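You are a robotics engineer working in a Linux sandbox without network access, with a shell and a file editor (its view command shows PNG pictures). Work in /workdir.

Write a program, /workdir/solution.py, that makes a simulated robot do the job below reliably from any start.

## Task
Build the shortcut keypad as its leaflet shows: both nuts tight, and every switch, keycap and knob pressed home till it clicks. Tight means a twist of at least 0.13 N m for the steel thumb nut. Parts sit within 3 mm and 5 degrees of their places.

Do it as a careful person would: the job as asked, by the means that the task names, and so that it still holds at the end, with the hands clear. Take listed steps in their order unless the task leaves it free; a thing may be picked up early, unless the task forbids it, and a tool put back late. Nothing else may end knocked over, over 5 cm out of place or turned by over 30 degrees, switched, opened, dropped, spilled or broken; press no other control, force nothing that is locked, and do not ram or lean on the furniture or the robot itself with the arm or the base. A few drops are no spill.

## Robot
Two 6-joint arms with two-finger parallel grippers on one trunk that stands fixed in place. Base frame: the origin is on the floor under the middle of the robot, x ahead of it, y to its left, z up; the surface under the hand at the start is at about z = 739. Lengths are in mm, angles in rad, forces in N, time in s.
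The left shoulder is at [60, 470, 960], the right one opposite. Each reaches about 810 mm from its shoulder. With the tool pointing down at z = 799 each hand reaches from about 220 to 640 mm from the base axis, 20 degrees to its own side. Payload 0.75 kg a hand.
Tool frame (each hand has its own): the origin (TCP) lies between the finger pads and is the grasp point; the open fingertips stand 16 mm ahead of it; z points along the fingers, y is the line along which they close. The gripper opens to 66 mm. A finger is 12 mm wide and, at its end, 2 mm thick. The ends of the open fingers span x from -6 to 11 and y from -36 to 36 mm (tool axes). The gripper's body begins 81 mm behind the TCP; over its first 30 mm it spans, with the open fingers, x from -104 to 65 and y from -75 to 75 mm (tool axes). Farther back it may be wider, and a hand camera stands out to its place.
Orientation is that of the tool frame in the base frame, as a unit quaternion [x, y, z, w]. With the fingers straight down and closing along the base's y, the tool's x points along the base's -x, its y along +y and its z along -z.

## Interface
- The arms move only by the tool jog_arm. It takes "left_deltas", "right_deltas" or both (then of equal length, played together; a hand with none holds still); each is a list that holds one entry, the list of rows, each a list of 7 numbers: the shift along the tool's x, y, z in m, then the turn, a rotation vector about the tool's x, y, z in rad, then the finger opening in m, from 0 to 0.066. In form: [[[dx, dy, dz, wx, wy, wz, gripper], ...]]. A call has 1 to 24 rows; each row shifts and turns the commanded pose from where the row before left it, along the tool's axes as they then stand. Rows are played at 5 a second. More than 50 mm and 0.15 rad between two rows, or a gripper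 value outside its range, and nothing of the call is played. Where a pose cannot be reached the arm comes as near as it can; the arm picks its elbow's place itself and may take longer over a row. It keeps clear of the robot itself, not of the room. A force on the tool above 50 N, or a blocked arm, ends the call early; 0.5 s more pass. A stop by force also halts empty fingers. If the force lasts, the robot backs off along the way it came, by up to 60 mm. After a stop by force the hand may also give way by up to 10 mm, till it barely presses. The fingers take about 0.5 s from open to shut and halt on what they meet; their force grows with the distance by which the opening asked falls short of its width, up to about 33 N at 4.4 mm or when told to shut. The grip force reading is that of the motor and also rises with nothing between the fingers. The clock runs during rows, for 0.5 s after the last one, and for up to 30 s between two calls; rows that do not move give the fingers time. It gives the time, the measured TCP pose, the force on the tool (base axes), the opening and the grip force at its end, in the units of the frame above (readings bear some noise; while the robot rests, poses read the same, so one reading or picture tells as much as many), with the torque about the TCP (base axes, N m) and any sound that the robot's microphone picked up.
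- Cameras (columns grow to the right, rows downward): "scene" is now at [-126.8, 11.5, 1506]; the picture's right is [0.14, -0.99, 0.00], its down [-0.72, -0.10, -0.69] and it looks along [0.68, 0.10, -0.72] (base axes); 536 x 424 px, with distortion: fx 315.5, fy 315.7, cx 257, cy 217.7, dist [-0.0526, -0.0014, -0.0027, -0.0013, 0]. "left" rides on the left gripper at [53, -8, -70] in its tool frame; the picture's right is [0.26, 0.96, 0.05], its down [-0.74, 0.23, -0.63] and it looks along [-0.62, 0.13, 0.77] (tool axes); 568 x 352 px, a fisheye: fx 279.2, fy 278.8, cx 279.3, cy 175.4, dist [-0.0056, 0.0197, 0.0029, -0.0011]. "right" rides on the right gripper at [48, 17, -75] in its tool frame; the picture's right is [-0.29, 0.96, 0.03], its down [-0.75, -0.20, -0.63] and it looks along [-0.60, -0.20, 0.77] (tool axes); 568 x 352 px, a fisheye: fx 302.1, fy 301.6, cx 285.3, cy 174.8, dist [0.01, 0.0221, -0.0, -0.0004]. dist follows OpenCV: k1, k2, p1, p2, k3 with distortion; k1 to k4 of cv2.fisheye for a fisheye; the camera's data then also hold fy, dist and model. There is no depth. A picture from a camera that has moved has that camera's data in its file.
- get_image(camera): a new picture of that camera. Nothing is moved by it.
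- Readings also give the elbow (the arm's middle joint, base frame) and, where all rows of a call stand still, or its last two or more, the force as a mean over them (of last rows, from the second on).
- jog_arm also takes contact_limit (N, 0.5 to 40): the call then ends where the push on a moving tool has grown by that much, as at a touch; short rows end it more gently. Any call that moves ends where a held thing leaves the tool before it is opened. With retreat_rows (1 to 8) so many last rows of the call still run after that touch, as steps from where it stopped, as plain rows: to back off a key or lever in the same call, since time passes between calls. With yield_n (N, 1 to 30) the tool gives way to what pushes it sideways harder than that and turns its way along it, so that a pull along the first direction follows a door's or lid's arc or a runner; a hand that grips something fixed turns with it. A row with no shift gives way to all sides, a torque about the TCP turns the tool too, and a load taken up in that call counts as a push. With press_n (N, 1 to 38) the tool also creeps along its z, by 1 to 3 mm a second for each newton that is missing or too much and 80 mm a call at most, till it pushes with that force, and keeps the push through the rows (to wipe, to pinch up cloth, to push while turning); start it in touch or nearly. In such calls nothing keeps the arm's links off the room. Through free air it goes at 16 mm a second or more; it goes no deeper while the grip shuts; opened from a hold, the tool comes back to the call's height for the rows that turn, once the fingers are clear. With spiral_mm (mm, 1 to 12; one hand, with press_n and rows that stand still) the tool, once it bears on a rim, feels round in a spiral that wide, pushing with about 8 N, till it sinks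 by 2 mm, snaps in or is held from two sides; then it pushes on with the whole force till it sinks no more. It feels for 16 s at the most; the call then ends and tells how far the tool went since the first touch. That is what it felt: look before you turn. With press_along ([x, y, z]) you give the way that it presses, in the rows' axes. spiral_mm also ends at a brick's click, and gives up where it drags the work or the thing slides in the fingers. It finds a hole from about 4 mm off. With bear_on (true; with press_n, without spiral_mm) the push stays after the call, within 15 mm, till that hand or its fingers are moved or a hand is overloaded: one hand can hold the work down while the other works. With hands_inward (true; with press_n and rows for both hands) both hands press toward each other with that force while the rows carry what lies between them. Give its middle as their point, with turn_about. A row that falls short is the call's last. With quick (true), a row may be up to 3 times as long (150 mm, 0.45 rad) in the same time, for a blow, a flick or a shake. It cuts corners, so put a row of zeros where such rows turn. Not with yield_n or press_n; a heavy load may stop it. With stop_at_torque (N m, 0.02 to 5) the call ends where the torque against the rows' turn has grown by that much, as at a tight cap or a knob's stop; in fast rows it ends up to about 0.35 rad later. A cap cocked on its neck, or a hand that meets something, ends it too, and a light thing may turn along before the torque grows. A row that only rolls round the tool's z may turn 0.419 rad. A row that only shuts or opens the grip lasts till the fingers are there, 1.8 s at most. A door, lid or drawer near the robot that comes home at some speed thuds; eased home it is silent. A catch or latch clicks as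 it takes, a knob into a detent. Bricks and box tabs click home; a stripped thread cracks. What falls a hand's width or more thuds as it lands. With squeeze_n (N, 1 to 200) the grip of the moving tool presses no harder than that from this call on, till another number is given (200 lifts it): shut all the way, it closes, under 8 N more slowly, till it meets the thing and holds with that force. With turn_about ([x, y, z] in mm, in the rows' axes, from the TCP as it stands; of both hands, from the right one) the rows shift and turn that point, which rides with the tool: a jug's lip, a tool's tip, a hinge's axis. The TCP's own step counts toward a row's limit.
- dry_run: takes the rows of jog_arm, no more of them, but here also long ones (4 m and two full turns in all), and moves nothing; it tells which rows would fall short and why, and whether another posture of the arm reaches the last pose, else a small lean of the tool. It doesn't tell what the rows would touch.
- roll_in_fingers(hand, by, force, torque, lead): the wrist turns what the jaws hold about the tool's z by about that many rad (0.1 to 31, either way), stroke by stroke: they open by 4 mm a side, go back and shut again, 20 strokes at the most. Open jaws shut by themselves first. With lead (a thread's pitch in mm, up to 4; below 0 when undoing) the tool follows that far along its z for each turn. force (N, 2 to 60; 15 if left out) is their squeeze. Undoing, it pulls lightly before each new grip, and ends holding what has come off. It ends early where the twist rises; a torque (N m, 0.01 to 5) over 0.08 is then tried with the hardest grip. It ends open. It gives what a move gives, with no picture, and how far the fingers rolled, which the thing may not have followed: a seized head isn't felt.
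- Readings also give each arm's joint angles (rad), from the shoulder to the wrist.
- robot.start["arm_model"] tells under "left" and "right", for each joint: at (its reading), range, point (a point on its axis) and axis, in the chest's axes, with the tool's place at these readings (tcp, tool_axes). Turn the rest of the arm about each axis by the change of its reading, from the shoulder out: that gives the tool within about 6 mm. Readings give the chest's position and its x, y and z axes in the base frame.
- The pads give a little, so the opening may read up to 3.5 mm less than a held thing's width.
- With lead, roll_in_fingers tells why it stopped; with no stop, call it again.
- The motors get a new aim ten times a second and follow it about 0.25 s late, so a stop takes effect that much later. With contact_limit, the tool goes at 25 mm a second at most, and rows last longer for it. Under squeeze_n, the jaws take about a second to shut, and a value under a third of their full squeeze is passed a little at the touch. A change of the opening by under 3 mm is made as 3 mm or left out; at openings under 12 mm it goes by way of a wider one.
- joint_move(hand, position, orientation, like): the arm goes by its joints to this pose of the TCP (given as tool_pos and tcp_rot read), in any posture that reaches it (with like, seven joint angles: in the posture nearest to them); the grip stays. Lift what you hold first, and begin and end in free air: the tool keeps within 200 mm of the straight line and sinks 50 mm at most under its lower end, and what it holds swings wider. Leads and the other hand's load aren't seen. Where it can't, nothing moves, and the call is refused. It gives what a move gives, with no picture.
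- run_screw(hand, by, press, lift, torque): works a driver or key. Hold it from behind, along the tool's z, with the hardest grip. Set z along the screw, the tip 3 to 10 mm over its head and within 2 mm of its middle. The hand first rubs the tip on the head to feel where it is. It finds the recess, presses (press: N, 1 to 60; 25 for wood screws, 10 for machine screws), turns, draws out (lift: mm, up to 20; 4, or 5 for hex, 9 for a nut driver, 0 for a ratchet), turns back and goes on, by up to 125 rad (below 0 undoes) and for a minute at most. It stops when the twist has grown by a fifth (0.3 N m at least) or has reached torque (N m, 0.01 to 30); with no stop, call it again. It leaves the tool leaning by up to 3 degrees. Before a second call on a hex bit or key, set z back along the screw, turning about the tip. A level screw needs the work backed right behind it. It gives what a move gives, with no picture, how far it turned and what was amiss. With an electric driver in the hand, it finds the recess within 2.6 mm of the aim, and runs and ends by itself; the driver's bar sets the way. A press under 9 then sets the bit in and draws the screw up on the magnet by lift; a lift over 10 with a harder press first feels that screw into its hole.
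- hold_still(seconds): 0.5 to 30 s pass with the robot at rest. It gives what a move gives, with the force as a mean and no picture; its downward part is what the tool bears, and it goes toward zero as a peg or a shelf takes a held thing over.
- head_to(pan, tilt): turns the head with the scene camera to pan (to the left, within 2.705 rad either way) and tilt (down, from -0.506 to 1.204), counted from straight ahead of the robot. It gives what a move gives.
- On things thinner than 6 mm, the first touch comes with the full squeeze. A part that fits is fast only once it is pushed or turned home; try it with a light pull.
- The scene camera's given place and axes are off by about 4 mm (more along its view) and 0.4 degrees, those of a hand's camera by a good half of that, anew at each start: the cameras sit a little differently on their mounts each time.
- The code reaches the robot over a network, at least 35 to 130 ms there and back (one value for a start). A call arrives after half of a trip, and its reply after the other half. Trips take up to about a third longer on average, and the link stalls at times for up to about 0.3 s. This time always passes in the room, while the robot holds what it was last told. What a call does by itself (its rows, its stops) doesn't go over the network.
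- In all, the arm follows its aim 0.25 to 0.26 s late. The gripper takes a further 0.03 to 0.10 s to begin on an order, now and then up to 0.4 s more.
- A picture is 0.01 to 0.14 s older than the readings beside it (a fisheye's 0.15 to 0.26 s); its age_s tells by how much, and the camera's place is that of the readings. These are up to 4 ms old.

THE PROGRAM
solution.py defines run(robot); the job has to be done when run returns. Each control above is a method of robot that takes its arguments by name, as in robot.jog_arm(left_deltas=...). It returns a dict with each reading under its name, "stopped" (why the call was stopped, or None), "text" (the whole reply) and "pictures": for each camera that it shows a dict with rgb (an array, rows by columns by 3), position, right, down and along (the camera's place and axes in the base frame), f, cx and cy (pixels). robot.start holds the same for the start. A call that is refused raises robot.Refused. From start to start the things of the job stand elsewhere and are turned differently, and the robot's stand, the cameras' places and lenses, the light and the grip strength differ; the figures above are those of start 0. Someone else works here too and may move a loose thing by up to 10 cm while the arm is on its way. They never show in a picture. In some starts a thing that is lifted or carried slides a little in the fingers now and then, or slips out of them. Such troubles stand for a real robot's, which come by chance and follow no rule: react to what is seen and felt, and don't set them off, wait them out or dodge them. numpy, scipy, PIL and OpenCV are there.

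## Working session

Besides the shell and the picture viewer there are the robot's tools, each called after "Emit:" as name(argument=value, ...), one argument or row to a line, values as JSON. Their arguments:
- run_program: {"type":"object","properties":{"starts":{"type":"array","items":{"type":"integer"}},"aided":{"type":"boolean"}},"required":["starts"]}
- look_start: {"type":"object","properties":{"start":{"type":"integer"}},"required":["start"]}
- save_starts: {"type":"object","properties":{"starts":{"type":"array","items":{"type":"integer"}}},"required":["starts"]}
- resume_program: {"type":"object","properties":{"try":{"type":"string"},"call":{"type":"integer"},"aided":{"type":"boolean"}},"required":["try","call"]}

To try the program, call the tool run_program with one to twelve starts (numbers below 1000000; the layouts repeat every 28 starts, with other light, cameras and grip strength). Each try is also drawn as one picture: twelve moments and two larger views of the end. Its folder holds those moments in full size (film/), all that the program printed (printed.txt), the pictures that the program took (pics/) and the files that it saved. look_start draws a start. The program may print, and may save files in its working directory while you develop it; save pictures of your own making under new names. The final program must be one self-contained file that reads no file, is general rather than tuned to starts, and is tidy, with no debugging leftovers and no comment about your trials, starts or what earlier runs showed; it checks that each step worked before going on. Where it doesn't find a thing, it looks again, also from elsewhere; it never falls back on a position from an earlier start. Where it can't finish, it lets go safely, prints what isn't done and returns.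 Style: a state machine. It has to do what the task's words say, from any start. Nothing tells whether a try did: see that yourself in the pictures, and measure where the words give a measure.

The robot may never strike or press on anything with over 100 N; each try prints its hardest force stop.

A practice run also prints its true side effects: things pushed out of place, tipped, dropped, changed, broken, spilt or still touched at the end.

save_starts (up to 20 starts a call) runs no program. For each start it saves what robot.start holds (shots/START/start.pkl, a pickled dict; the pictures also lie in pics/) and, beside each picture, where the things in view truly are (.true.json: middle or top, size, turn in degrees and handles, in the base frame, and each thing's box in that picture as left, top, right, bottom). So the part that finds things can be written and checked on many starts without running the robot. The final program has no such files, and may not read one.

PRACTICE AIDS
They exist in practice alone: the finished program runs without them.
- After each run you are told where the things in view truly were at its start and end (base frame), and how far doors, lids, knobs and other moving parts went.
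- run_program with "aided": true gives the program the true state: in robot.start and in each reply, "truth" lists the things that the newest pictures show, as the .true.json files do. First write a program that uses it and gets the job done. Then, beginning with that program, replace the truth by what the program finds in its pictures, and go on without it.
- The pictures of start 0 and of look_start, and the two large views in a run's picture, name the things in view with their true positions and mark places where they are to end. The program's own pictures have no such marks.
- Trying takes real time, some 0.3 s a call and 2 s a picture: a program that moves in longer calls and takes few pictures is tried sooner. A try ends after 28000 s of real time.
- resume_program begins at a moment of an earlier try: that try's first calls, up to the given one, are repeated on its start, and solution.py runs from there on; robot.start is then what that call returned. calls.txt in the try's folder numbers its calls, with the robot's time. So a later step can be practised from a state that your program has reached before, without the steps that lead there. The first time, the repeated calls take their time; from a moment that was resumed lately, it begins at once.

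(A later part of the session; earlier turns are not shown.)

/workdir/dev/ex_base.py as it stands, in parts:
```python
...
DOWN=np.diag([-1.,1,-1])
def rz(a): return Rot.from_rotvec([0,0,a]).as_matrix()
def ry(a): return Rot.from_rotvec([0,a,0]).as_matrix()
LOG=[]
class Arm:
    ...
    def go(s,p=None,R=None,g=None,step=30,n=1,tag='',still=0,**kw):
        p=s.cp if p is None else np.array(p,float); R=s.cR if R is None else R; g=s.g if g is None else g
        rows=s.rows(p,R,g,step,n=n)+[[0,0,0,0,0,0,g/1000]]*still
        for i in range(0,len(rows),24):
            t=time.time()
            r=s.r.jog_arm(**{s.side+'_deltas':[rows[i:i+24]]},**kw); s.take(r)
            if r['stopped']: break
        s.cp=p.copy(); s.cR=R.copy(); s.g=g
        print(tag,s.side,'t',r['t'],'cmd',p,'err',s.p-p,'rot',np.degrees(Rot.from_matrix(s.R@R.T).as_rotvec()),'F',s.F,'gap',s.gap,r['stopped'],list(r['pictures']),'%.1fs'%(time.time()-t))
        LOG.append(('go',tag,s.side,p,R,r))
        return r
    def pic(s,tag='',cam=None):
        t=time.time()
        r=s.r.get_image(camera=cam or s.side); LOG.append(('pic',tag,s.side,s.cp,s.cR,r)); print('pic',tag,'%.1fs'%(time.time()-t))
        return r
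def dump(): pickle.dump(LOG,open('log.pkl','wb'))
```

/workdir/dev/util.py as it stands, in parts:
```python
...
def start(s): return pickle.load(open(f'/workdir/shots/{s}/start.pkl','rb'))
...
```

View /workdir/runs/004_start0/film.png

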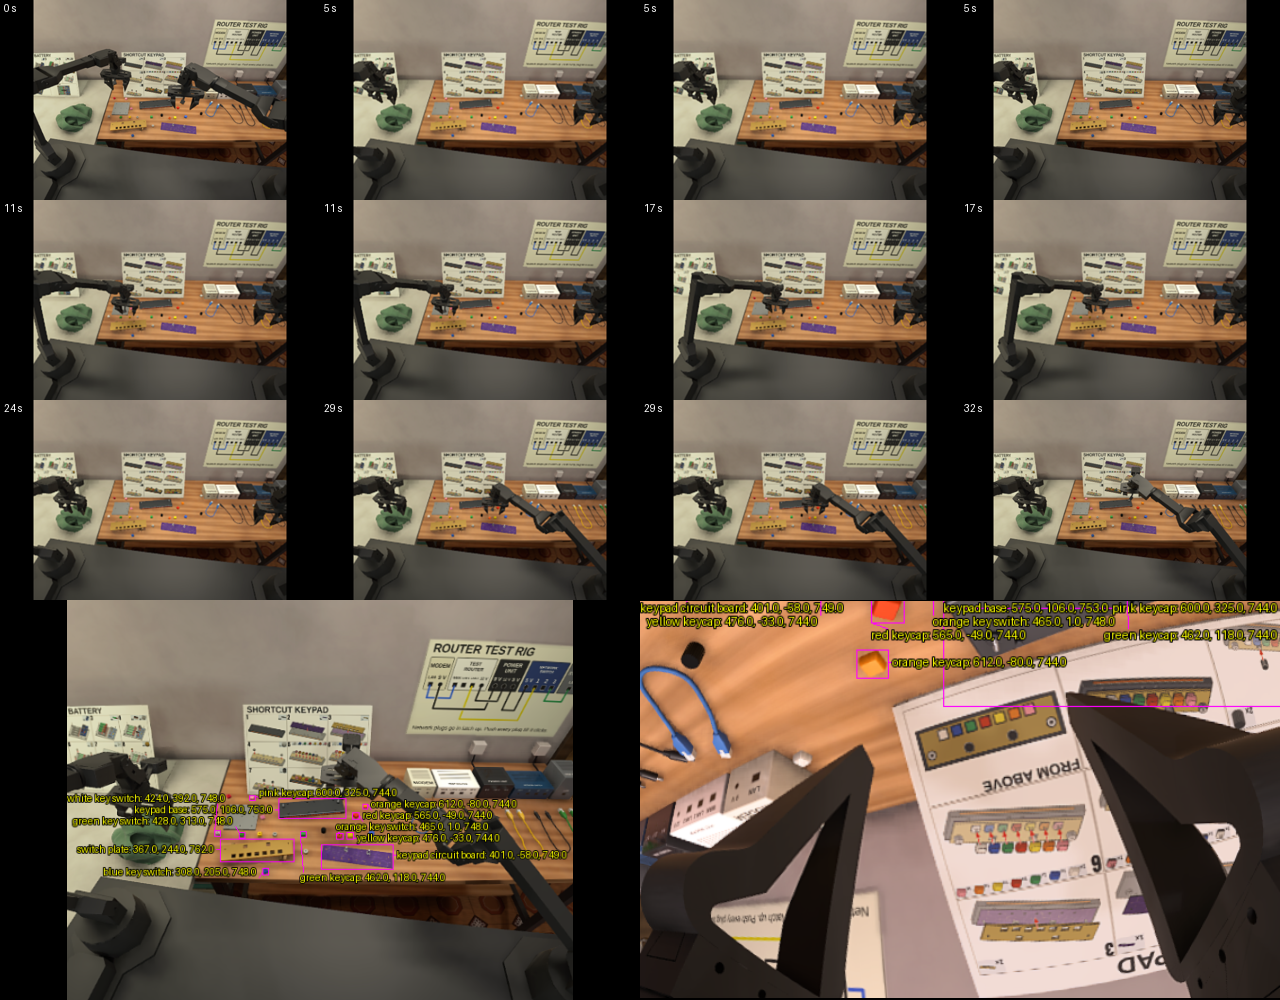

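```bash
cd /workdir; cat > dev/mont.py <<'E'
import sys,cv2,numpy as np
# usage: mont.py out cols scale files...
out,cols,sc=sys.argv[1],int(sys.argv[2]),float(sys.argv[3])
ims=[]
for f in sys.argv[4:]:
    im=cv2.imread(f)
    if 'left' in f or 'right' in f: im=im[::-1,::-1].copy()
    im=cv2.resize(im,None,fx=sc,fy=sc,interpolation=cv2.INTER_CUBIC if sc>1 else cv2.INTER_AREA)
    if ims and im.shape!=ims[0].shape: im=cv2.resize(im,ims[0].shape[1::-1])
    cv2.putText(im,f.split('/')[-1][:-4],(5,18),0,0.55,(0,255,255),1)
    ims.append(im)
while len(ims)%cols: ims.append(ims[0]*0)
cv2.imwrite(out,np.vstack([np.hstack(ims[i:i+cols]) for i in range(0,len(ims),cols)]))
E
P=runs/004_start0/pics; python3 dev/mont.py tmp/a.png 2 1.5 $P/006_left.png $P/012_left.png $P/014_left.png $P/017_left.png $P/019_left.png $P/021_left.png $P/025_right.png $P/027_right.png
```

```text
(no output)
```

View /workdir/tmp/a.png

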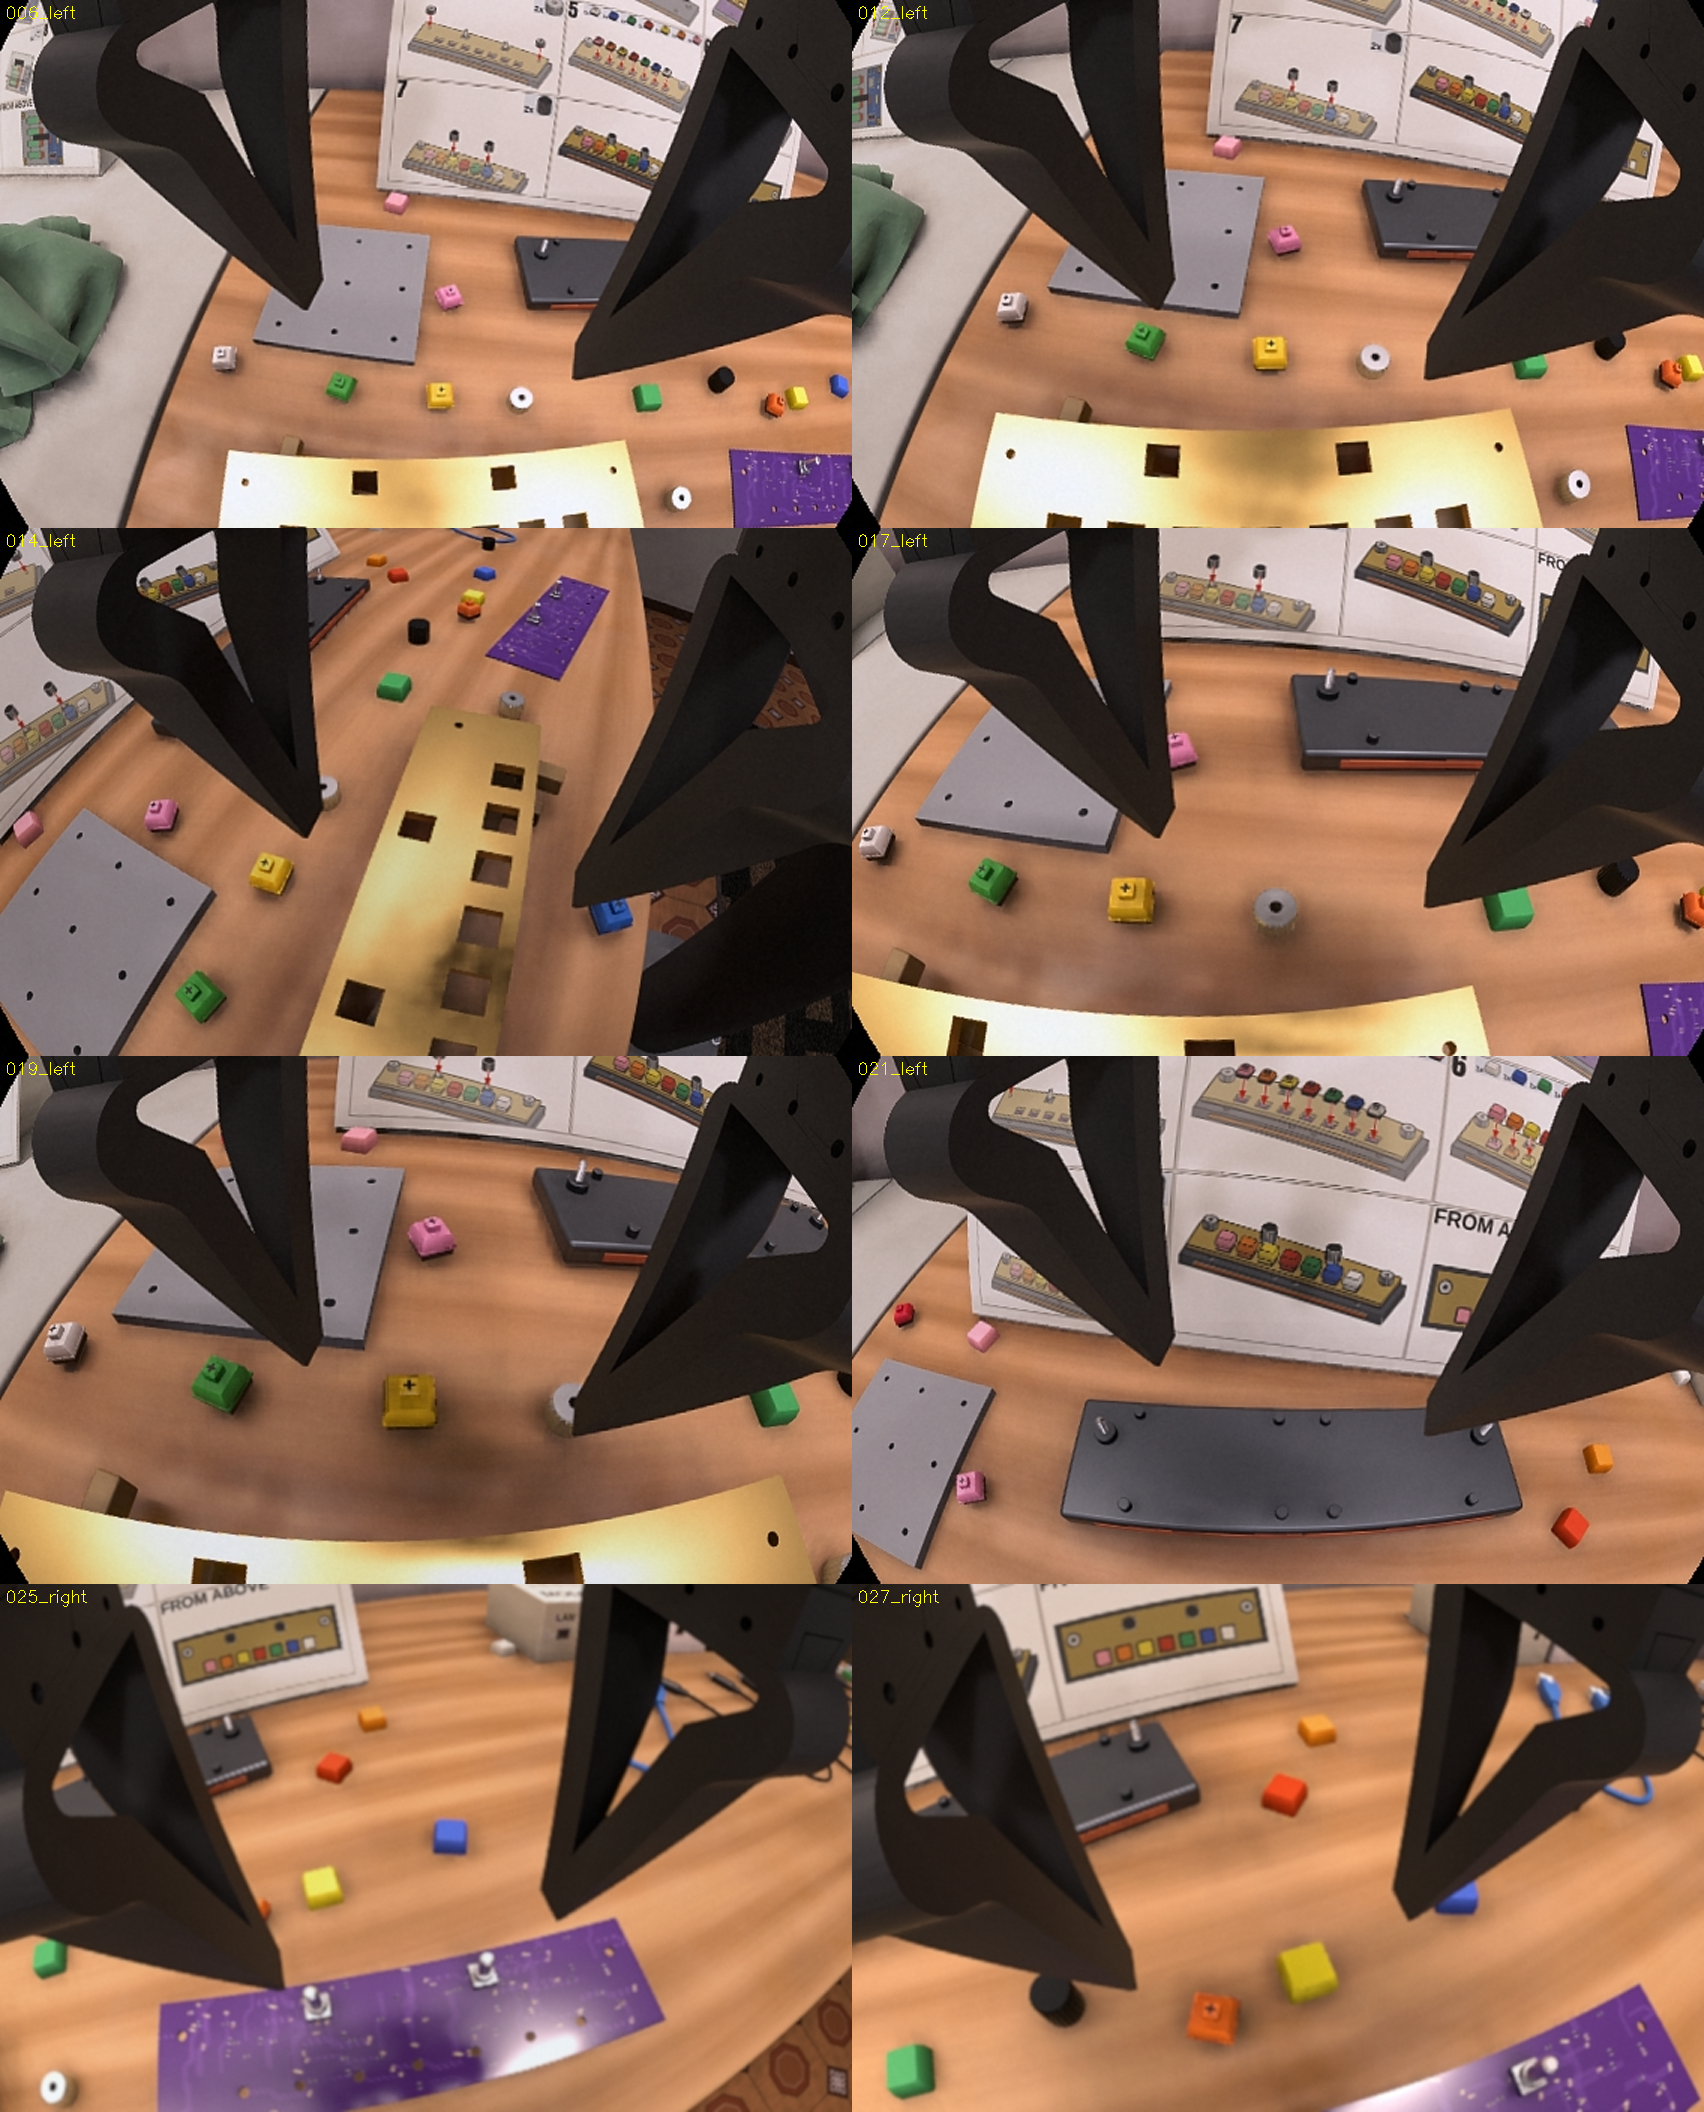

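```bash
cd /workdir; pip list 2>/dev/null | head -40; free -g; cat > dev/kin.py <<'E'
class Kin:
    def __init__(s,model,chest):
        idx=[0,1,3,4,5,6]
        s.at=np.array(model['at'])[idx]; s.pt=np.array(model['point'])[idx]+chest; s.ax=np.array(model['axis'])[idx]
        s.ax/=np.linalg.norm(s.ax,axis=1)[:,None]
        s.tcp=np.array(model['tcp'])+chest; s.R0=Rot.from_matrix(np.array(model['tool_axes']).T).as_matrix(); s.rng=np.array(model['range'])[idx]
    def fk(s,q,jac=False):
        R=np.eye(3); t=np.zeros(3); A=[];P=[]
        for i in range(6):
            A.append(R@s.ax[i]); P.append(R@s.pt[i]+t)
            Ri=cv2.Rodrigues(s.ax[i]*(q[i]-s.at[i]))[0]
            t=t+R@(s.pt[i]-Ri@s.pt[i]); R=R@Ri
        p=R@s.tcp+t; Rt=R@s.R0
        if not jac: return p,Rt
        A=np.array(A);P=np.array(P)
        return p,Rt,np.vstack([np.cross(A,p-P).T,A.T])
    def ik(s,p,R,q):
        q=np.array(q,float)
        for _ in range(40):
            pp,RR,J=s.fk(q,True)
            e=np.r_[p-pp,200*cv2.Rodrigues(R@RR.T)[0].ravel()]; J[3:]*=200
            if np.abs(e).max()<1e-3: break
            d=np.linalg.solve(J.T@J+np.eye(6)*4,J.T@e); q+=d*min(1,0.3/np.abs(d).max())
        return q
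def jq(r,side): return np.array(r[side+'_joint angles'])[[0,1,3,4,5,6]]
E
cat > dev/ex2.py <<'E'
def run(robot):
    L=Arm(robot,'left'); R=Arm(robot,'right')
    K=Kin(robot.start['arm_model']['left'],np.array([0,0,960.]))
    LOG.append(('start',robot.start))
    R.go([300,-400,1000])
    L.go([350,100,880],DOWN)
    q0=K.ik(L.cp,L.cR,jq(L.last,'left'))
    seq=list(np.arange(0,0.04,0.002))+list(np.arange(0.04,-0.02,-0.002))+list(np.arange(-0.02,0.02,0.002))
    for d in seq:
        p,Rr=K.fk(q0+d*np.array([1,-1,1,1,1,1])); L.go(p,Rr,tag='ramp')
    rng=np.random.default_rng(0)
    for i in range(30):
        p,Rr=K.fk(q0+rng.uniform(-0.06,0.06,6)); L.go(p,Rr,tag='rand',n=[1,2,4][i%3]); L.go(tag='rest',n=2)
    dump()
E
cat dev/ex_base.py dev/kin.py dev/ex2.py | sed 's/^        print(tag,s.side/        if VERB: print(tag,s.side/' > solution.py; echo "VERB=False" >> solution.py
```

```text
               total        used        free      shared  buff/cache   available
Mem:               3           0           3           0           0           3
Swap:              0           0           0
```

Emit:
run_program(
  starts=[0,1,2,3],
)

```text
start 0: the program ran to its end; ended at 122 s after 132 calls; force stops 0; side effects: none; picture: runs/005_start0/film.png
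truly, at the start (base frame, mm): keypad base middle [575.0, 106.0, 753.0], turned -76.0 degrees; keypad circuit board middle [401.0, -58.0, 749.0], turned -91.0 degrees; switch plate middle [367.0, 244.0, 762.0], turned -75.0 degrees; steel thumb nut middle [446.0, 207.0, 744.0], turned 48.0 degrees; steel thumb nut middle [393.0, 99.0, 744.0], turned -71.0 degrees; pink key switch middle [510.0, 263.0, 748.0], turned -145.0 degrees; orange key switch middle [465.0, 1.0, 748.0], turned -21.0 degrees; yellow key switch middle [437.0, 255.0, 748.0], turned 15.0 degrees; red key switch middle [591.0, 410.0, 748.0], turned 41.0 degrees; green key switch middle [428.0, 313.0, 748.0], turned -95.0 degrees; blue key switch middle [308.0, 205.0, 748.0], turned -52.0 degrees; white key switch middle [424.0, 392.0, 748.0], turned 22.0 degrees; pink keycap middle [600.0, 325.0, 744.0], turned 82.0 degrees; orange keycap middle [612.0, -80.0, 744.0], turned 96.0 degrees; yellow keycap middle [476.0, -33.0, 744.0], turned 4.0 degrees; red keycap middle [565.0, -49.0, 744.0], turned -130.0 degrees
truly, at the end (base frame, mm): keypad base middle [575.0, 106.0, 753.0], turned -76.0 degrees; keypad circuit board middle [401.0, -58.0, 749.0], turned -91.0 degrees; switch plate middle [367.0, 244.0, 762.0], turned -75.0 degrees; steel thumb nut middle [446.0, 207.0, 744.0], turned 48.0 degrees; steel thumb nut middle [393.0, 99.0, 744.0], turned -71.0 degrees; pink key switch middle [510.0, 263.0, 748.0], turned -145.0 degrees; orange key switch middle [465.0, 1.0, 748.0], turned -21.0 degrees; yellow key switch middle [437.0, 255.0, 748.0], turned 15.0 degrees; red key switch middle [591.0, 410.0, 748.0], turned 41.0 degrees; green key switch middle [428.0, 313.0, 748.0], turned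 -95.0 degrees; blue key switch middle [308.0, 205.0, 748.0], turned -52.0 degrees; white key switch middle [424.0, 392.0, 748.0], turned 22.0 degrees; pink keycap middle [600.0, 325.0, 744.0], turned 82.0 degrees; orange keycap middle [612.0, -80.0, 744.0], turned 96.0 degrees; yellow keycap middle [476.0, -33.0, 744.0], turned 4.0 degrees; red keycap middle [565.0, -49.0, 744.0], turned -130.0 degrees

start 1: the program ran to its end; ended at 119 s after 132 calls; force stops 0; side effects: none; picture: runs/005_start1/film.png
truly, at the start (base frame, mm): keypad base middle [494.0, -1.0, 752.0], turned -85.0 degrees; keypad circuit board middle [346.0, 177.0, 757.0], turned -64.0 degrees; switch plate middle [314.0, -190.0, 749.0], turned 76.0 degrees; steel thumb nut middle [465.0, -174.0, 742.0], turned 56.0 degrees; steel thumb nut middle [572.0, 221.0, 742.0], turned -149.0 degrees; green key switch middle [416.0, 35.0, 746.0], turned 60.0 degrees; orange key switch middle [461.0, 257.0, 752.0], turned 134.0 degrees; yellow key switch middle [394.0, -56.0, 746.0], turned 91.0 degrees; red key switch middle [448.0, 192.0, 752.0], turned 60.0 degrees; pink key switch middle [591.0, 260.0, 746.0], turned 177.0 degrees; blue key switch middle [492.0, 200.0, 752.0], turned 117.0 degrees; white key switch middle [524.0, 286.0, 746.0], turned 114.0 degrees; green keycap middle [400.0, -214.0, 742.0], turned 123.0 degrees; orange keycap middle [565.0, 89.0, 742.0], turned 62.0 degrees; yellow keycap middle [435.0, -232.0, 742.0], turned 84.0 degrees; red keycap middle [569.0, -257.0, 742.0], turned -84.0 degrees
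truly, at the end (base frame, mm): keypad base middle [494.0, -1.0, 752.0], turned -85.0 degrees; keypad circuit board middle [346.0, 177.0, 757.0], turned -64.0 degrees; switch plate middle [314.0, -190.0, 749.0], turned 76.0 degrees; steel thumb nut middle [465.0, -174.0, 742.0], turned 56.0 degrees; steel thumb nut middle [572.0, 221.0, 742.0], turned -149.0 degrees; green key switch middle [416.0, 35.0, 746.0], turned 60.0 degrees; orange key switch middle [461.0, 257.0, 752.0], turned 134.0 degrees; yellow key switch middle [394.0, -56.0, 746.0], turned 91.0 degrees; red key switch middle [448.0, 192.0, 752.0], turned 60.0 degrees; pink key switch middle [591.0, 260.0, 746.0], turned 177.0 degrees; blue key switch middle [492.0, 200.0, 752.0], turned 117.0 degrees; white key switch middle [524.0, 286.0, 746.0], turned 114.0 degrees; green keycap middle [400.0, -214.0, 742.0], turned 123.0 degrees; orange keycap middle [565.0, 89.0, 742.0], turned 62.0 degrees; yellow keycap middle [435.0, -232.0, 742.0], turned 84.0 degrees; red keycap middle [569.0, -257.0, 742.0], turned -84.0 degrees

start 2: the program ran to its end; ended at 129 s after 132 calls; force stops 0; side effects: none; picture: runs/005_start2/film.png
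truly, at the start (base frame, mm): keypad base middle [531.0, 34.0, 744.0], turned -92.0 degrees; keypad circuit board middle [365.0, 137.0, 749.0], turned -90.0 degrees; switch plate middle [425.0, -112.0, 743.0], turned -91.0 degrees; steel thumb nut middle [530.0, -259.0, 734.0], turned -25.0 degrees; steel thumb nut middle [414.0, -268.0, 734.0], turned -9.0 degrees; pink key switch middle [545.0, 203.0, 744.0], turned 163.0 degrees; orange key switch middle [640.0, 169.0, 738.0], turned 19.0 degrees; yellow key switch middle [663.0, 277.0, 738.0], turned 9.0 degrees; red key switch middle [448.0, 88.0, 738.0], turned 126.0 degrees; green key switch middle [376.0, 283.0, 738.0], turned 161.0 degrees; blue key switch middle [452.0, 321.0, 738.0], turned -96.0 degrees; white key switch middle [524.0, 298.0, 744.0], turned -60.0 degrees; pink keycap middle [347.0, -247.0, 734.0], turned -11.0 degrees; orange keycap middle [446.0, 143.0, 734.0], turned 147.0 degrees; yellow keycap middle [560.0, -235.0, 734.0], turned -66.0 degrees; red keycap middle [545.0, -194.0, 734.0], turned 89.0 degrees
truly, at the end (base frame, mm): keypad base middle [531.0, 34.0, 744.0], turned -92.0 degrees; keypad circuit board middle [365.0, 137.0, 749.0], turned -90.0 degrees; switch plate middle [425.0, -112.0, 743.0], turned -91.0 degrees; steel thumb nut middle [530.0, -259.0, 734.0], turned -25.0 degrees; steel thumb nut middle [414.0, -268.0, 734.0], turned -9.0 degrees; pink key switch middle [545.0, 203.0, 744.0], turned 163.0 degrees; orange key switch middle [640.0, 169.0, 738.0], turned 19.0 degrees; yellow key switch middle [663.0, 277.0, 738.0], turned 9.0 degrees; red key switch middle [448.0, 88.0, 738.0], turned 126.0 degrees; green key switch middle [376.0, 283.0, 738.0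], turned 161.0 degrees; blue key switch middle [452.0, 321.0, 738.0], turned -96.0 degrees; white key switch middle [524.0, 298.0, 744.0], turned -60.0 degrees; pink keycap middle [347.0, -247.0, 734.0], turned -11.0 degrees; orange keycap middle [446.0, 143.0, 734.0], turned 147.0 degrees; green keycap middle [501.0, -196.0, 734.0], turned 84.0 degrees; white keycap middle [337.0, -193.0, 734.0], turned -38.0 degrees

start 3: the program ran to its end; ended at 125 s after 132 calls; force stops 0; side effects: none; picture: runs/005_start3/film.png
truly, at the start (base frame, mm): keypad base middle [469.0, -45.0, 740.0], turned 96.0 degrees; keypad circuit board middle [330.0, 227.0, 745.0], turned -82.0 degrees; switch plate middle [315.0, -3.0, 738.0], turned 90.0 degrees; steel thumb nut middle [266.0, 269.0, 730.0], turned 94.0 degrees; steel thumb nut middle [555.0, -6.0, 730.0], turned 0.0 degrees; blue key switch middle [282.0, 371.0, 734.0], turned 10.0 degrees; orange key switch middle [498.0, 132.0, 734.0], turned -144.0 degrees; yellow key switch middle [417.0, 172.0, 734.0], turned -31.0 degrees; green key switch middle [275.0, 136.0, 734.0], turned 149.0 degrees; red key switch middle [625.0, 341.0, 734.0], turned -56.0 degrees; white key switch middle [508.0, 275.0, 740.0], turned -118.0 degrees; blue keycap middle [451.0, -220.0, 730.0], turned 46.0 degrees; orange keycap middle [430.0, 117.0, 730.0], turned -164.0 degrees; yellow keycap middle [298.0, -139.0, 730.0], turned 127.0 degrees; green keycap middle [356.0, -183.0, 730.0], turned -122.0 degrees; pink keycap middle [527.0, 88.0, 730.0], turned 16.0 degrees
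truly, at the end (base frame, mm): keypad base middle [469.0, -45.0, 740.0], turned 96.0 degrees; keypad circuit board middle [330.0, 227.0, 745.0], turned -82.0 degrees; switch plate middle [315.0, -3.0, 738.0], turned 90.0 degrees; steel thumb nut middle [266.0, 269.0, 730.0], turned 94.0 degrees; steel thumb nut middle [555.0, -6.0, 730.0], turned 0.0 degrees; blue key switch middle [282.0, 371.0, 734.0], turned 10.0 degrees; orange key switch middle [498.0, 132.0, 734.0], turned -144.0 degrees; yellow key switch middle [417.0, 172.0, 734.0], turned -31.0 degrees; green key switch middle [275.0, 136.0, 734.0], turned 149.0 degrees; red key switch middle [625.0, 341.0, 734.0], turned -56.0 degrees; white key switch middle [508.0, 275.0, 740.0], turned -118.0 degrees; orange keycap middle [430.0, 117.0, 730.0], turned -164.0 degrees; yellow keycap middle [298.0, -139.0, 730.0], turned 127.0 degrees; green keycap middle [356.0, -183.0, 730.0], turned -122.0 degrees; pink keycap middle [527.0, 88.0, 730.0], turned 16.0 degrees; red keycap middle [384.0, 13.0, 730.0], turned -48.0 degrees
```

```bash
ls -la --time-style=full-iso /workdir/runs/*/log.pkl /workdir/runs/*/solution.py
```

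```text
-rw-r--r-- 1 agent agent 7392494 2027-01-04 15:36:10.720165366 +0000 /workdir/runs/004_start0/log.pkl
-rw-r--r-- 1 agent agent    2894 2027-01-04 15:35:46.514708864 +0000 /workdir/runs/004_start0/solution.py
-rw-r--r-- 1 agent agent 2166890 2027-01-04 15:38:28.281016242 +0000 /workdir/runs/005_start0/log.pkl
-rw-r--r-- 1 agent agent    3858 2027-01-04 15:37:22.081464618 +0000 /workdir/runs/005_start0/solution.py
-rw-r--r-- 1 agent agent 2166406 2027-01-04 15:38:34.300516653 +0000 /workdir/runs/005_start1/log.pkl
-rw-r--r-- 1 agent agent    3858 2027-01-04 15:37:28.684168215 +0000 /workdir/runs/005_start1/solution.py
-rw-r--r-- 1 agent agent 2166489 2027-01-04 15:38:34.948170637 +0000 /workdir/runs/005_start2/log.pkl
-rw-r--r-- 1 agent agent    3858 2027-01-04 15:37:25.161630474 +0000 /workdir/runs/005_start2/solution.py
-rw-r--r-- 1 agent agent 2166164 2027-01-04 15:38:33.594796805 +0000 /workdir/runs/005_start3/log.pkl
-rw-r--r-- 1 agent agent    3858 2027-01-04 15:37:25.244070040 +0000 /workdir/runs/005_start3/solution.py
```

```bash
cd /workdir; python3 -c "import matplotlib" ; python3 -c "import torch"; python3 -c "import sklearn"; python3 -c "import numba"; which gcc g++ cc; cat > dev/plot.py <<'E'
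import cv2,numpy as np
COL=[(200,0,0),(0,0,220),(0,150,0),(0,140,230),(160,0,160),(130,130,0),(0,0,0)]
def plot(series,w=500,h=260,title='',dots=False):
    im=np.full((h,w,3),255,np.uint8)
    S=[(np.arange(len(s)),np.asarray(s)) if not isinstance(s,tuple) else (np.asarray(s[0]),np.asarray(s[1])) for s in series]
    X=np.concatenate([s[0] for s in S]);Y=np.concatenate([s[1] for s in S])
    x0,x1,y0,y1=X.min(),X.max()+1e-9,Y.min(),Y.max()+1e-9
    f=lambda x,y:np.stack([45+(x-x0)/(x1-x0)*(w-55),h-20-(y-y0)/(y1-y0)*(h-40)],-1).astype(np.int32)
    for v in np.linspace(y0,y1,5):
        p=f(np.array([x0,x1]),np.array([v,v])); cv2.line(im,tuple(map(int,p[0])),tuple(map(int,p[1])),(220,220,220)); cv2.putText(im,'%.3g'%v,(0,int(p[0,1])+4),0,0.38,(0,0,0))
    for v in np.linspace(x0,x1,5):
        p=f(np.array([v]),np.array([y0])); cv2.putText(im,'%.4g'%v,(int(p[0,0])-20,h-4),0,0.38,(0,0,0))
    for i,(x,y) in enumerate(S):
        p=f(x,y)
        if not dots: cv2.polylines(im,[p],False,COL[i%7],1,cv2.LINE_AA)
        for q in p: cv2.circle(im,tuple(map(int,q)),2 if dots else 1,COL[i%7],-1)
    cv2.putText(im,title,(50,13),0,0.45,(0,0,0))
    return im
def grid(ims,cols):
    ims=list(ims)
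    while len(ims)%cols: ims.append(ims[0]*0)
    return np.vstack([np.hstack(ims[i:i+cols]) for i in range(0,len(ims),cols)])
E
cat > tmp/an.py <<'E'
exec(open('dev/ex_base.py').read()); exec(open('dev/kin.py').read()); exec(open('dev/plot.py').read())
ims=[]
for s in [0,1]:
    LG=pickle.load(open(f'runs/005_start{s}/log.pkl','rb'))
    K=Kin(LG[0][1]['arm_model']['left'],np.array([0,0,960.]))
    G=[l for l in LG[1:] if l[2]=='left']
    qc=[];qm=[];qr=[];tau=[]
    for _,tag,side,p,R,r in G:
        q=jq(r,'left'); qr.append(q)
        qc.append(K.ik(p,R,q)); qm.append(K.ik(np.array(r['left_tool_pos']),Rot.from_quat(r['left_tcp_rot']).as_matrix(),q))
        J=K.fk(q,True)[2]; tau.append(J.T@np.r_[np.array(r['left_contact_force'])/1000,r['left_torque']])
    qc,qm,qr,tau=map(np.array,(qc,qm,qr,tau))
    print('fk err',((qm-qr)*1000).mean(0),((qm-qr)*1000).std(0))
    n=71
    for j in range(6):
        ims.append(plot([(qc[:n,j]-qc[1,j])*1000,(qr[:n,j]-qc[1,j])*1000],w=400,h=220,title=f's{s} j{j}'))
    for j in range(6):
        ims.append(plot([((qc-qr)[:n,j]*1000,tau[:n,j]),((qc-qr)[n::2,j]*1000,tau[n::2,j]),((qc-qr)[n+1::2,j]*1000,tau[n+1::2,j])],w=400,h=220,title=f's{s} j{j} tau vs err',dots=True))
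ims=[ims[k*6+j] for j in range(6) for k in range(4)]
cv2.imwrite('tmp/a.png',grid(ims,4))
E
python3 tmp/an.py
```

```text
fk err [-0.08  0.07 -0.04  0.22 -0.02 -0.02] [0.64 0.86 1.25 1.04 1.33 1.12]
fk err [-0.12  0.28 -0.23  0.14  0.13  0.07] [0.67 0.85 1.13 1.04 1.4  1.12]Traceback (most recent call last):
  File "<string>", line 1, in <module>
    import matplotlib
ModuleNotFoundError: No module named 'matplotlib'
Traceback (most recent call last):
  File "<string>", line 1, in <module>
    import torch
ModuleNotFoundError: No module named 'torch'
Traceback (most recent call last):
  File "<string>", line 1, in <module>
    import sklearn
ModuleNotFoundError: No module named 'sklearn'
Traceback (most recent call last):
  File "<string>", line 1, in <module>
    import numba
ModuleNotFoundError: No module named 'numba'
which: no gcc in (/usr/local/sbin:/usr/local/bin:/usr/sbin:/usr/bin:/sbin:/bin)
which: no g++ in (/usr/local/sbin:/usr/local/bin:/usr/sbin:/usr/bin:/sbin:/bin)
which: no cc in (/usr/local/sbin:/usr/local/bin:/usr/sbin:/usr/bin:/sbin:/bin)
```

View /workdir/tmp/a.png

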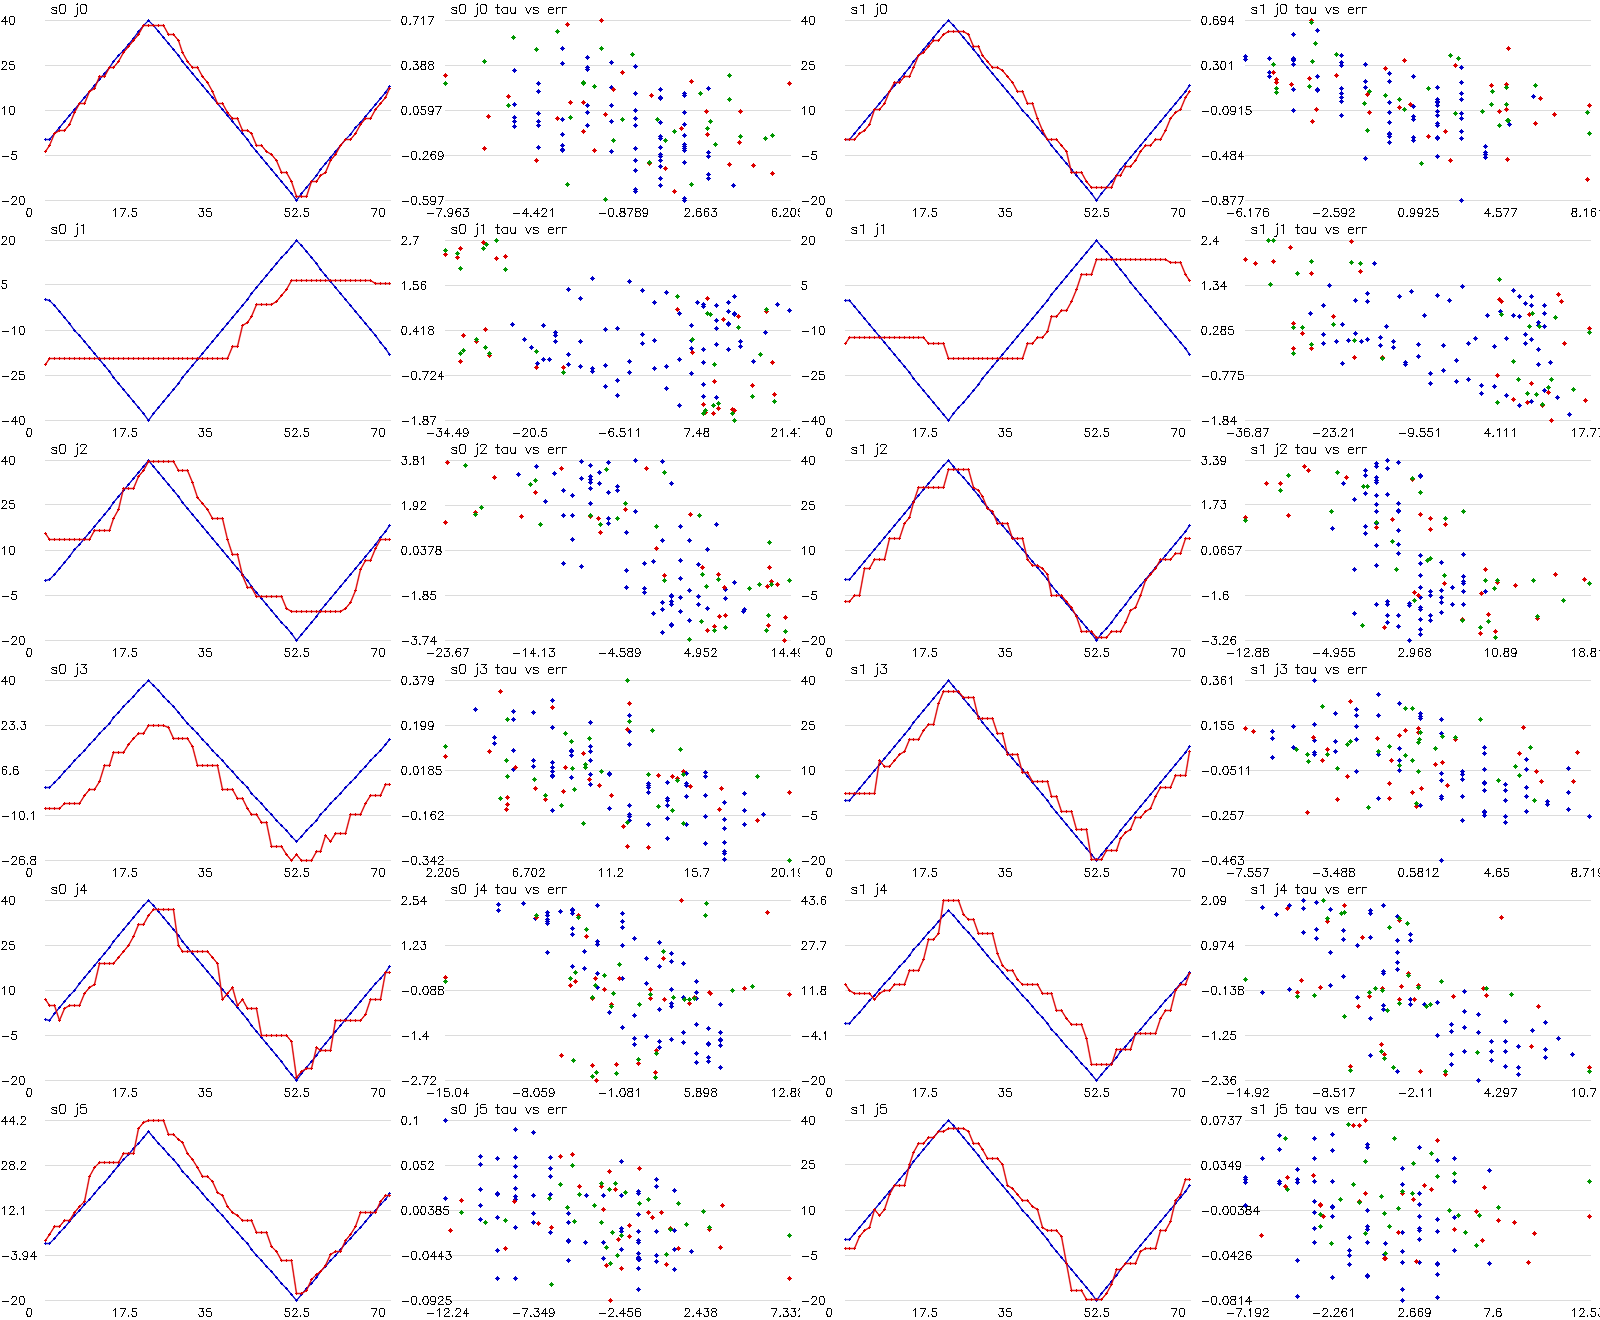

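```bash
cd /workdir; cat > tmp/an.py <<'E'
exec(open('dev/ex_base.py').read()); exec(open('dev/kin.py').read()); exec(open('dev/plot.py').read())
np.set_printoptions(precision=1,suppress=True,linewidth=200,formatter={'float':lambda x:'%6.1f'%x})
for s in [0]:
    LG=pickle.load(open(f'runs/005_start{s}/log.pkl','rb'))
    K=Kin(LG[0][1]['arm_model']['left'],np.array([0,0,960.]))
    G=[l for l in LG[1:] if l[2]=='left']
    q0=None
    for _,tag,side,p,R,r in G[1:46]:
        q=jq(r,'left')
        qc=K.ik(p,R,q)
        if q0 is None: q0=qc
        pm=np.array(r['left_tool_pos'])
        qm=K.ik(pm,Rot.from_quat(r['left_tcp_rot']).as_matrix(),q)
        pf,_,J=K.fk(q,True); tau=J.T@np.r_[np.array(r['left_contact_force'])/1000,r['left_torque']]
        print('%3.0f'%((qc-q0)[0]*1000),(q-q0)*1000,pm-pf,(tau*10).round().astype(int))
E
python3 tmp/an.py
```

```text
  0 [  -1.9  -19.5   13.6   -7.8    4.7    3.2] [  -0.4   -0.1    0.2] [-2 11 35  0 23  0]
  2 [   2.1  -19.5   13.6   -7.8    4.7    6.2] [   0.1   -0.0   -0.2] [ 0  4 33  1 24  0]
  4 [   3.1  -19.5   13.6   -7.8   -0.3    6.2] [   0.0    0.4   -0.2] [-5 -4  5 -1  7  0]
  6 [   3.1  -19.5   13.6   -5.8    3.7    8.2] [  -0.1   -0.0   -0.2] [-3  0 20 -2 13  0]
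  8 [   5.1  -19.5   13.6   -5.8    4.7    8.2] [   0.0    0.2   -0.3] [-4 -1 11 -3  7  0]
 10 [   9.1  -19.5   13.6   -5.8    4.7   11.2] [   0.1    0.0   -0.1] [ -2 -13  -8  -2  -2   0]
 12 [  12.1  -19.5   13.6   -5.8    4.7   13.2] [   0.0    0.5   -0.3] [ -2 -13 -16  -2  -5  -1]
 14 [  12.1  -19.5   13.6   -2.8    8.7   15.2] [   0.0    0.1   -0.3] [-3  0  4 -2  2  0]
 16 [  16.1  -19.5   13.6   -0.8   10.7   24.2] [   0.1    0.4   -0.4] [-4 -3 -4 -3 -3 -1]
 18 [  17.1  -19.5   16.6   -0.8   11.7   27.2] [  -0.3   -0.2    0.3] [ -1 -11 -21  -2 -12   0]
 20 [  21.1  -19.5   16.6    2.2   18.7   29.2] [  -0.3    0.1   -0.3] [ 0  1  4 -1  1 -1]
 22 [  21.1  -19.5   16.6    8.2   18.7   29.2] [  -0.1    0.1   -0.3] [ 1  1  1  0 -1  0]
 24 [  24.1  -19.5   16.6    8.2   18.7   29.2] [  -0.0    0.3   -0.4] [  1  -4 -16  -1 -11   0]
 26 [  24.1  -19.5   20.6   13.2   18.7   29.2] [  -0.3    0.2   -0.1] [  0 -12 -24   0 -13   0]
 28 [  26.1  -19.5   23.6   13.2   20.7   29.2] [  -0.4   -0.1   -0.2] [  2  -5 -23   0 -16   0]
 30 [  29.1  -19.5   30.6   13.2   22.7   32.2] [  -0.4   -0.2    0.0] [ -4  -6 -26  -1 -17   0]
 32 [  31.1  -19.5   30.6   16.2   24.7   32.2] [  -0.1    0.5   -0.3] [  2   1 -18   0 -15  -1]
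 34 [  33.1  -19.5   30.6   18.2   27.7   32.2] [   0.0    0.4   -0.4] [  1  -4 -29   0 -21   0]
 36 [  35.1  -19.5   34.6   20.2   31.7   41.2] [   0.1    0.2   -0.1] [ -4   1 -19  -3 -16  -1]
 38 [  38.1  -19.5   36.6   20.2   31.7   43.2] [   0.1    0.1    0.0] [ -1  -3 -31  -1 -22   0]
 40 [  38.1  -19.5   39.6   23.2   34.7   44.2] [  -0.3   -0.1   -0.2] [ -6   0 -25  -3 -19   0]
 38 [  38.1  -19.5   39.6   23.2   36.7   44.2] [  -0.3   -0.3   -0.3] [ -3   5 -17  -1 -14   0]
 36 [  38.1  -19.5   39.6   23.2   36.7   44.2] [  -0.3   -0.3   -0.3] [ -1   3 -15   0 -12   0]
 34 [  38.1  -19.5   39.6   23.2   36.7   44.2] [  -0.3   -0.3   -0.3] [-2 14 13 -1  4  0]
 32 [  35.1  -19.5   39.6   22.2   36.7   39.2] [   0.4    0.4   -0.3] [-1 12 15  0  6  0]
 30 [  35.1  -19.5   39.6   18.2   36.7   39.2] [   0.3    0.0    0.3] [ 3 17 23  2 10  0]
 28 [  33.1  -19.5   36.6   18.2   24.7   37.2] [   0.3    0.2    0.2] [-1  4 -7  1 -6  1]
 26 [  29.1  -19.5   36.6   18.2   22.7   36.2] [   0.1   -0.1    0.1] [-2  5 -5  0 -5  1]
 24 [  26.1  -19.5   36.6   18.2   22.7   32.2] [   0.2    0.0    0.2] [ 1 17 21  1  8  0]
 22 [  24.1  -19.5   32.6   15.2   22.7   30.2] [   0.1    0.3    0.0] [ 4 14 26  2 12  0]
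 20 [  24.1  -19.5   27.6    8.2   22.7   27.2] [   0.1    0.2   -0.1] [ 3 11 26  2 13  1]
 18 [  21.1  -19.5   25.6    8.2   22.7   24.2] [  -0.1    0.2   -0.0] [ 4 14 30  2 15  0]
 16 [  19.1  -19.5   23.6    8.2   22.7   24.2] [   0.3    0.0   -0.4] [-2  8 28  0 19  1]
 14 [  16.1  -19.5   20.6    8.2   20.7   22.2] [  -0.3    0.3   -0.3] [ 4  5 28  2 20  1]
 12 [  12.1  -19.5   20.6    8.2   18.7   18.2] [  -0.3    0.2   -0.4] [ 4 11 30  3 19  1]
 10 [  12.1  -19.5   20.6   -0.8    6.7   17.2] [  -0.2   -0.2   -0.0] [ 0  5 15  0 10  0]
  8 [   9.1  -19.5   13.6   -0.8    8.7   13.2] [  -0.1   -0.3    0.1] [ 4 11 37  1 21  0]
  6 [   7.1  -15.5    8.6   -0.8   10.7   11.2] [   0.2   -0.1    0.5] [ 2 10 38  0 22  0]
  4 [   7.1  -15.5    8.6   -3.8    4.7   10.2] [   0.5    0.1    0.7] [-2  6 25  0 17  0]
  2 [   3.1   -8.5    1.6   -3.8    6.7    8.2] [   0.1   -0.2    0.4] [-2 11 38  0 22  0]
 -0 [   3.1   -7.5   -2.4   -7.8    3.7    8.2] [   0.3   -0.1   -0.1] [ 5 -4 10  3 10  0]
 -2 [   2.1   -5.5   -2.4   -9.8    3.7    8.2] [   0.1   -0.1    0.1] [ 2 10 38  2 22  1]
 -4 [  -1.9   -1.5   -5.4   -9.8    3.7    4.2] [  -0.4   -0.4    0.3] [ 4  2 28  3 20  1]
 -6 [  -1.9   -1.5   -5.4  -12.8   -5.3    4.2] [   0.1    0.3    0.2] [  0 -10  -4   1   2   0]
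 -8 [  -3.9   -1.5   -5.4  -12.8   -5.3    4.2] [  -0.2    0.1    0.2] [ 0  1 16  2 12  1]
```

```bash
cd /workdir; cat > dev/ex3.py <<'E'
def look(A,target,dist,elev,az,tag):
    # put the camera at given distance/elevation/azimuth from target
    cam=A.r.start['pictures'][A.side]; p0=np.array(A.r.start[A.side+'_tool_pos']); R0=Rot.from_quat(A.r.start[A.side+'_tcp_rot']).as_matrix()
    ct=R0.T@(cam['position']-p0)
    tilt=np.radians(elev-58)
    R=rz(np.radians(az))@ry(tilt)@DOWN
    d=rz(np.radians(az))@np.array([np.cos(np.radians(elev)),0,-np.sin(np.radians(elev))])
    p=np.array(target)-d*dist-R@ct
    A.go(A.cp+[0,0,25]); A.go(p+[0,0,25],R); A.go(p,R,step=10,still=2); A.pic(tag)
def run(robot):
    L=Arm(robot,'left'); R=Arm(robot,'right')
    LOG.append(('start',robot.start))
    R.go([300,-400,1000])
    L.go([400,250,880],DOWN)
    for az in (15,60,105,-75):
        look(L,[437,255,748],130,35,az,'sw') if az in (15,-75) else look(L,[437,255,748],125,60,az,'sw')
    look(L,[437,255,748],125,85,15,'sw')
    look(L,[446,207,744],130,40,-30,'nut')
    look(L,[462,118,744],130,40,-30,'cap')
    look(L,[487,52,746],130,35,-40,'knob')
    look(L,[418,-26,750],135,30,-55,'enc')
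    look(L,[565,205,760],130,35,-20,'stud')
    look(L,[565,205,760],125,60,14,'stud')
    look(L,[367,244,762],220,80,15,'plate')
    look(L,[367,244,762],160,80,15,'plate')
    look(L,[367,244,762],160,40,-40,'plate')
    look(L,[401,-58,741],200,50,-40,'pcb')
    look(L,[700,130,830],260,25,-10,'leaf')
    look(L,[720,130,900],260,20,-10,'leaf')
    look(L,[720,230,900],200,20,-10,'leaf')
    dump()
E
sed -i 's/^        print(tag,s.side/        if VERB: print(tag,s.side/; s/; print(.pic.,tag.*$//' dev/ex_base.py; echo "VERB=False" >> dev/ex_base.py; cat dev/ex_base.py dev/kin.py dev/ex3.py > solution.py
```

```text
(no output)
```

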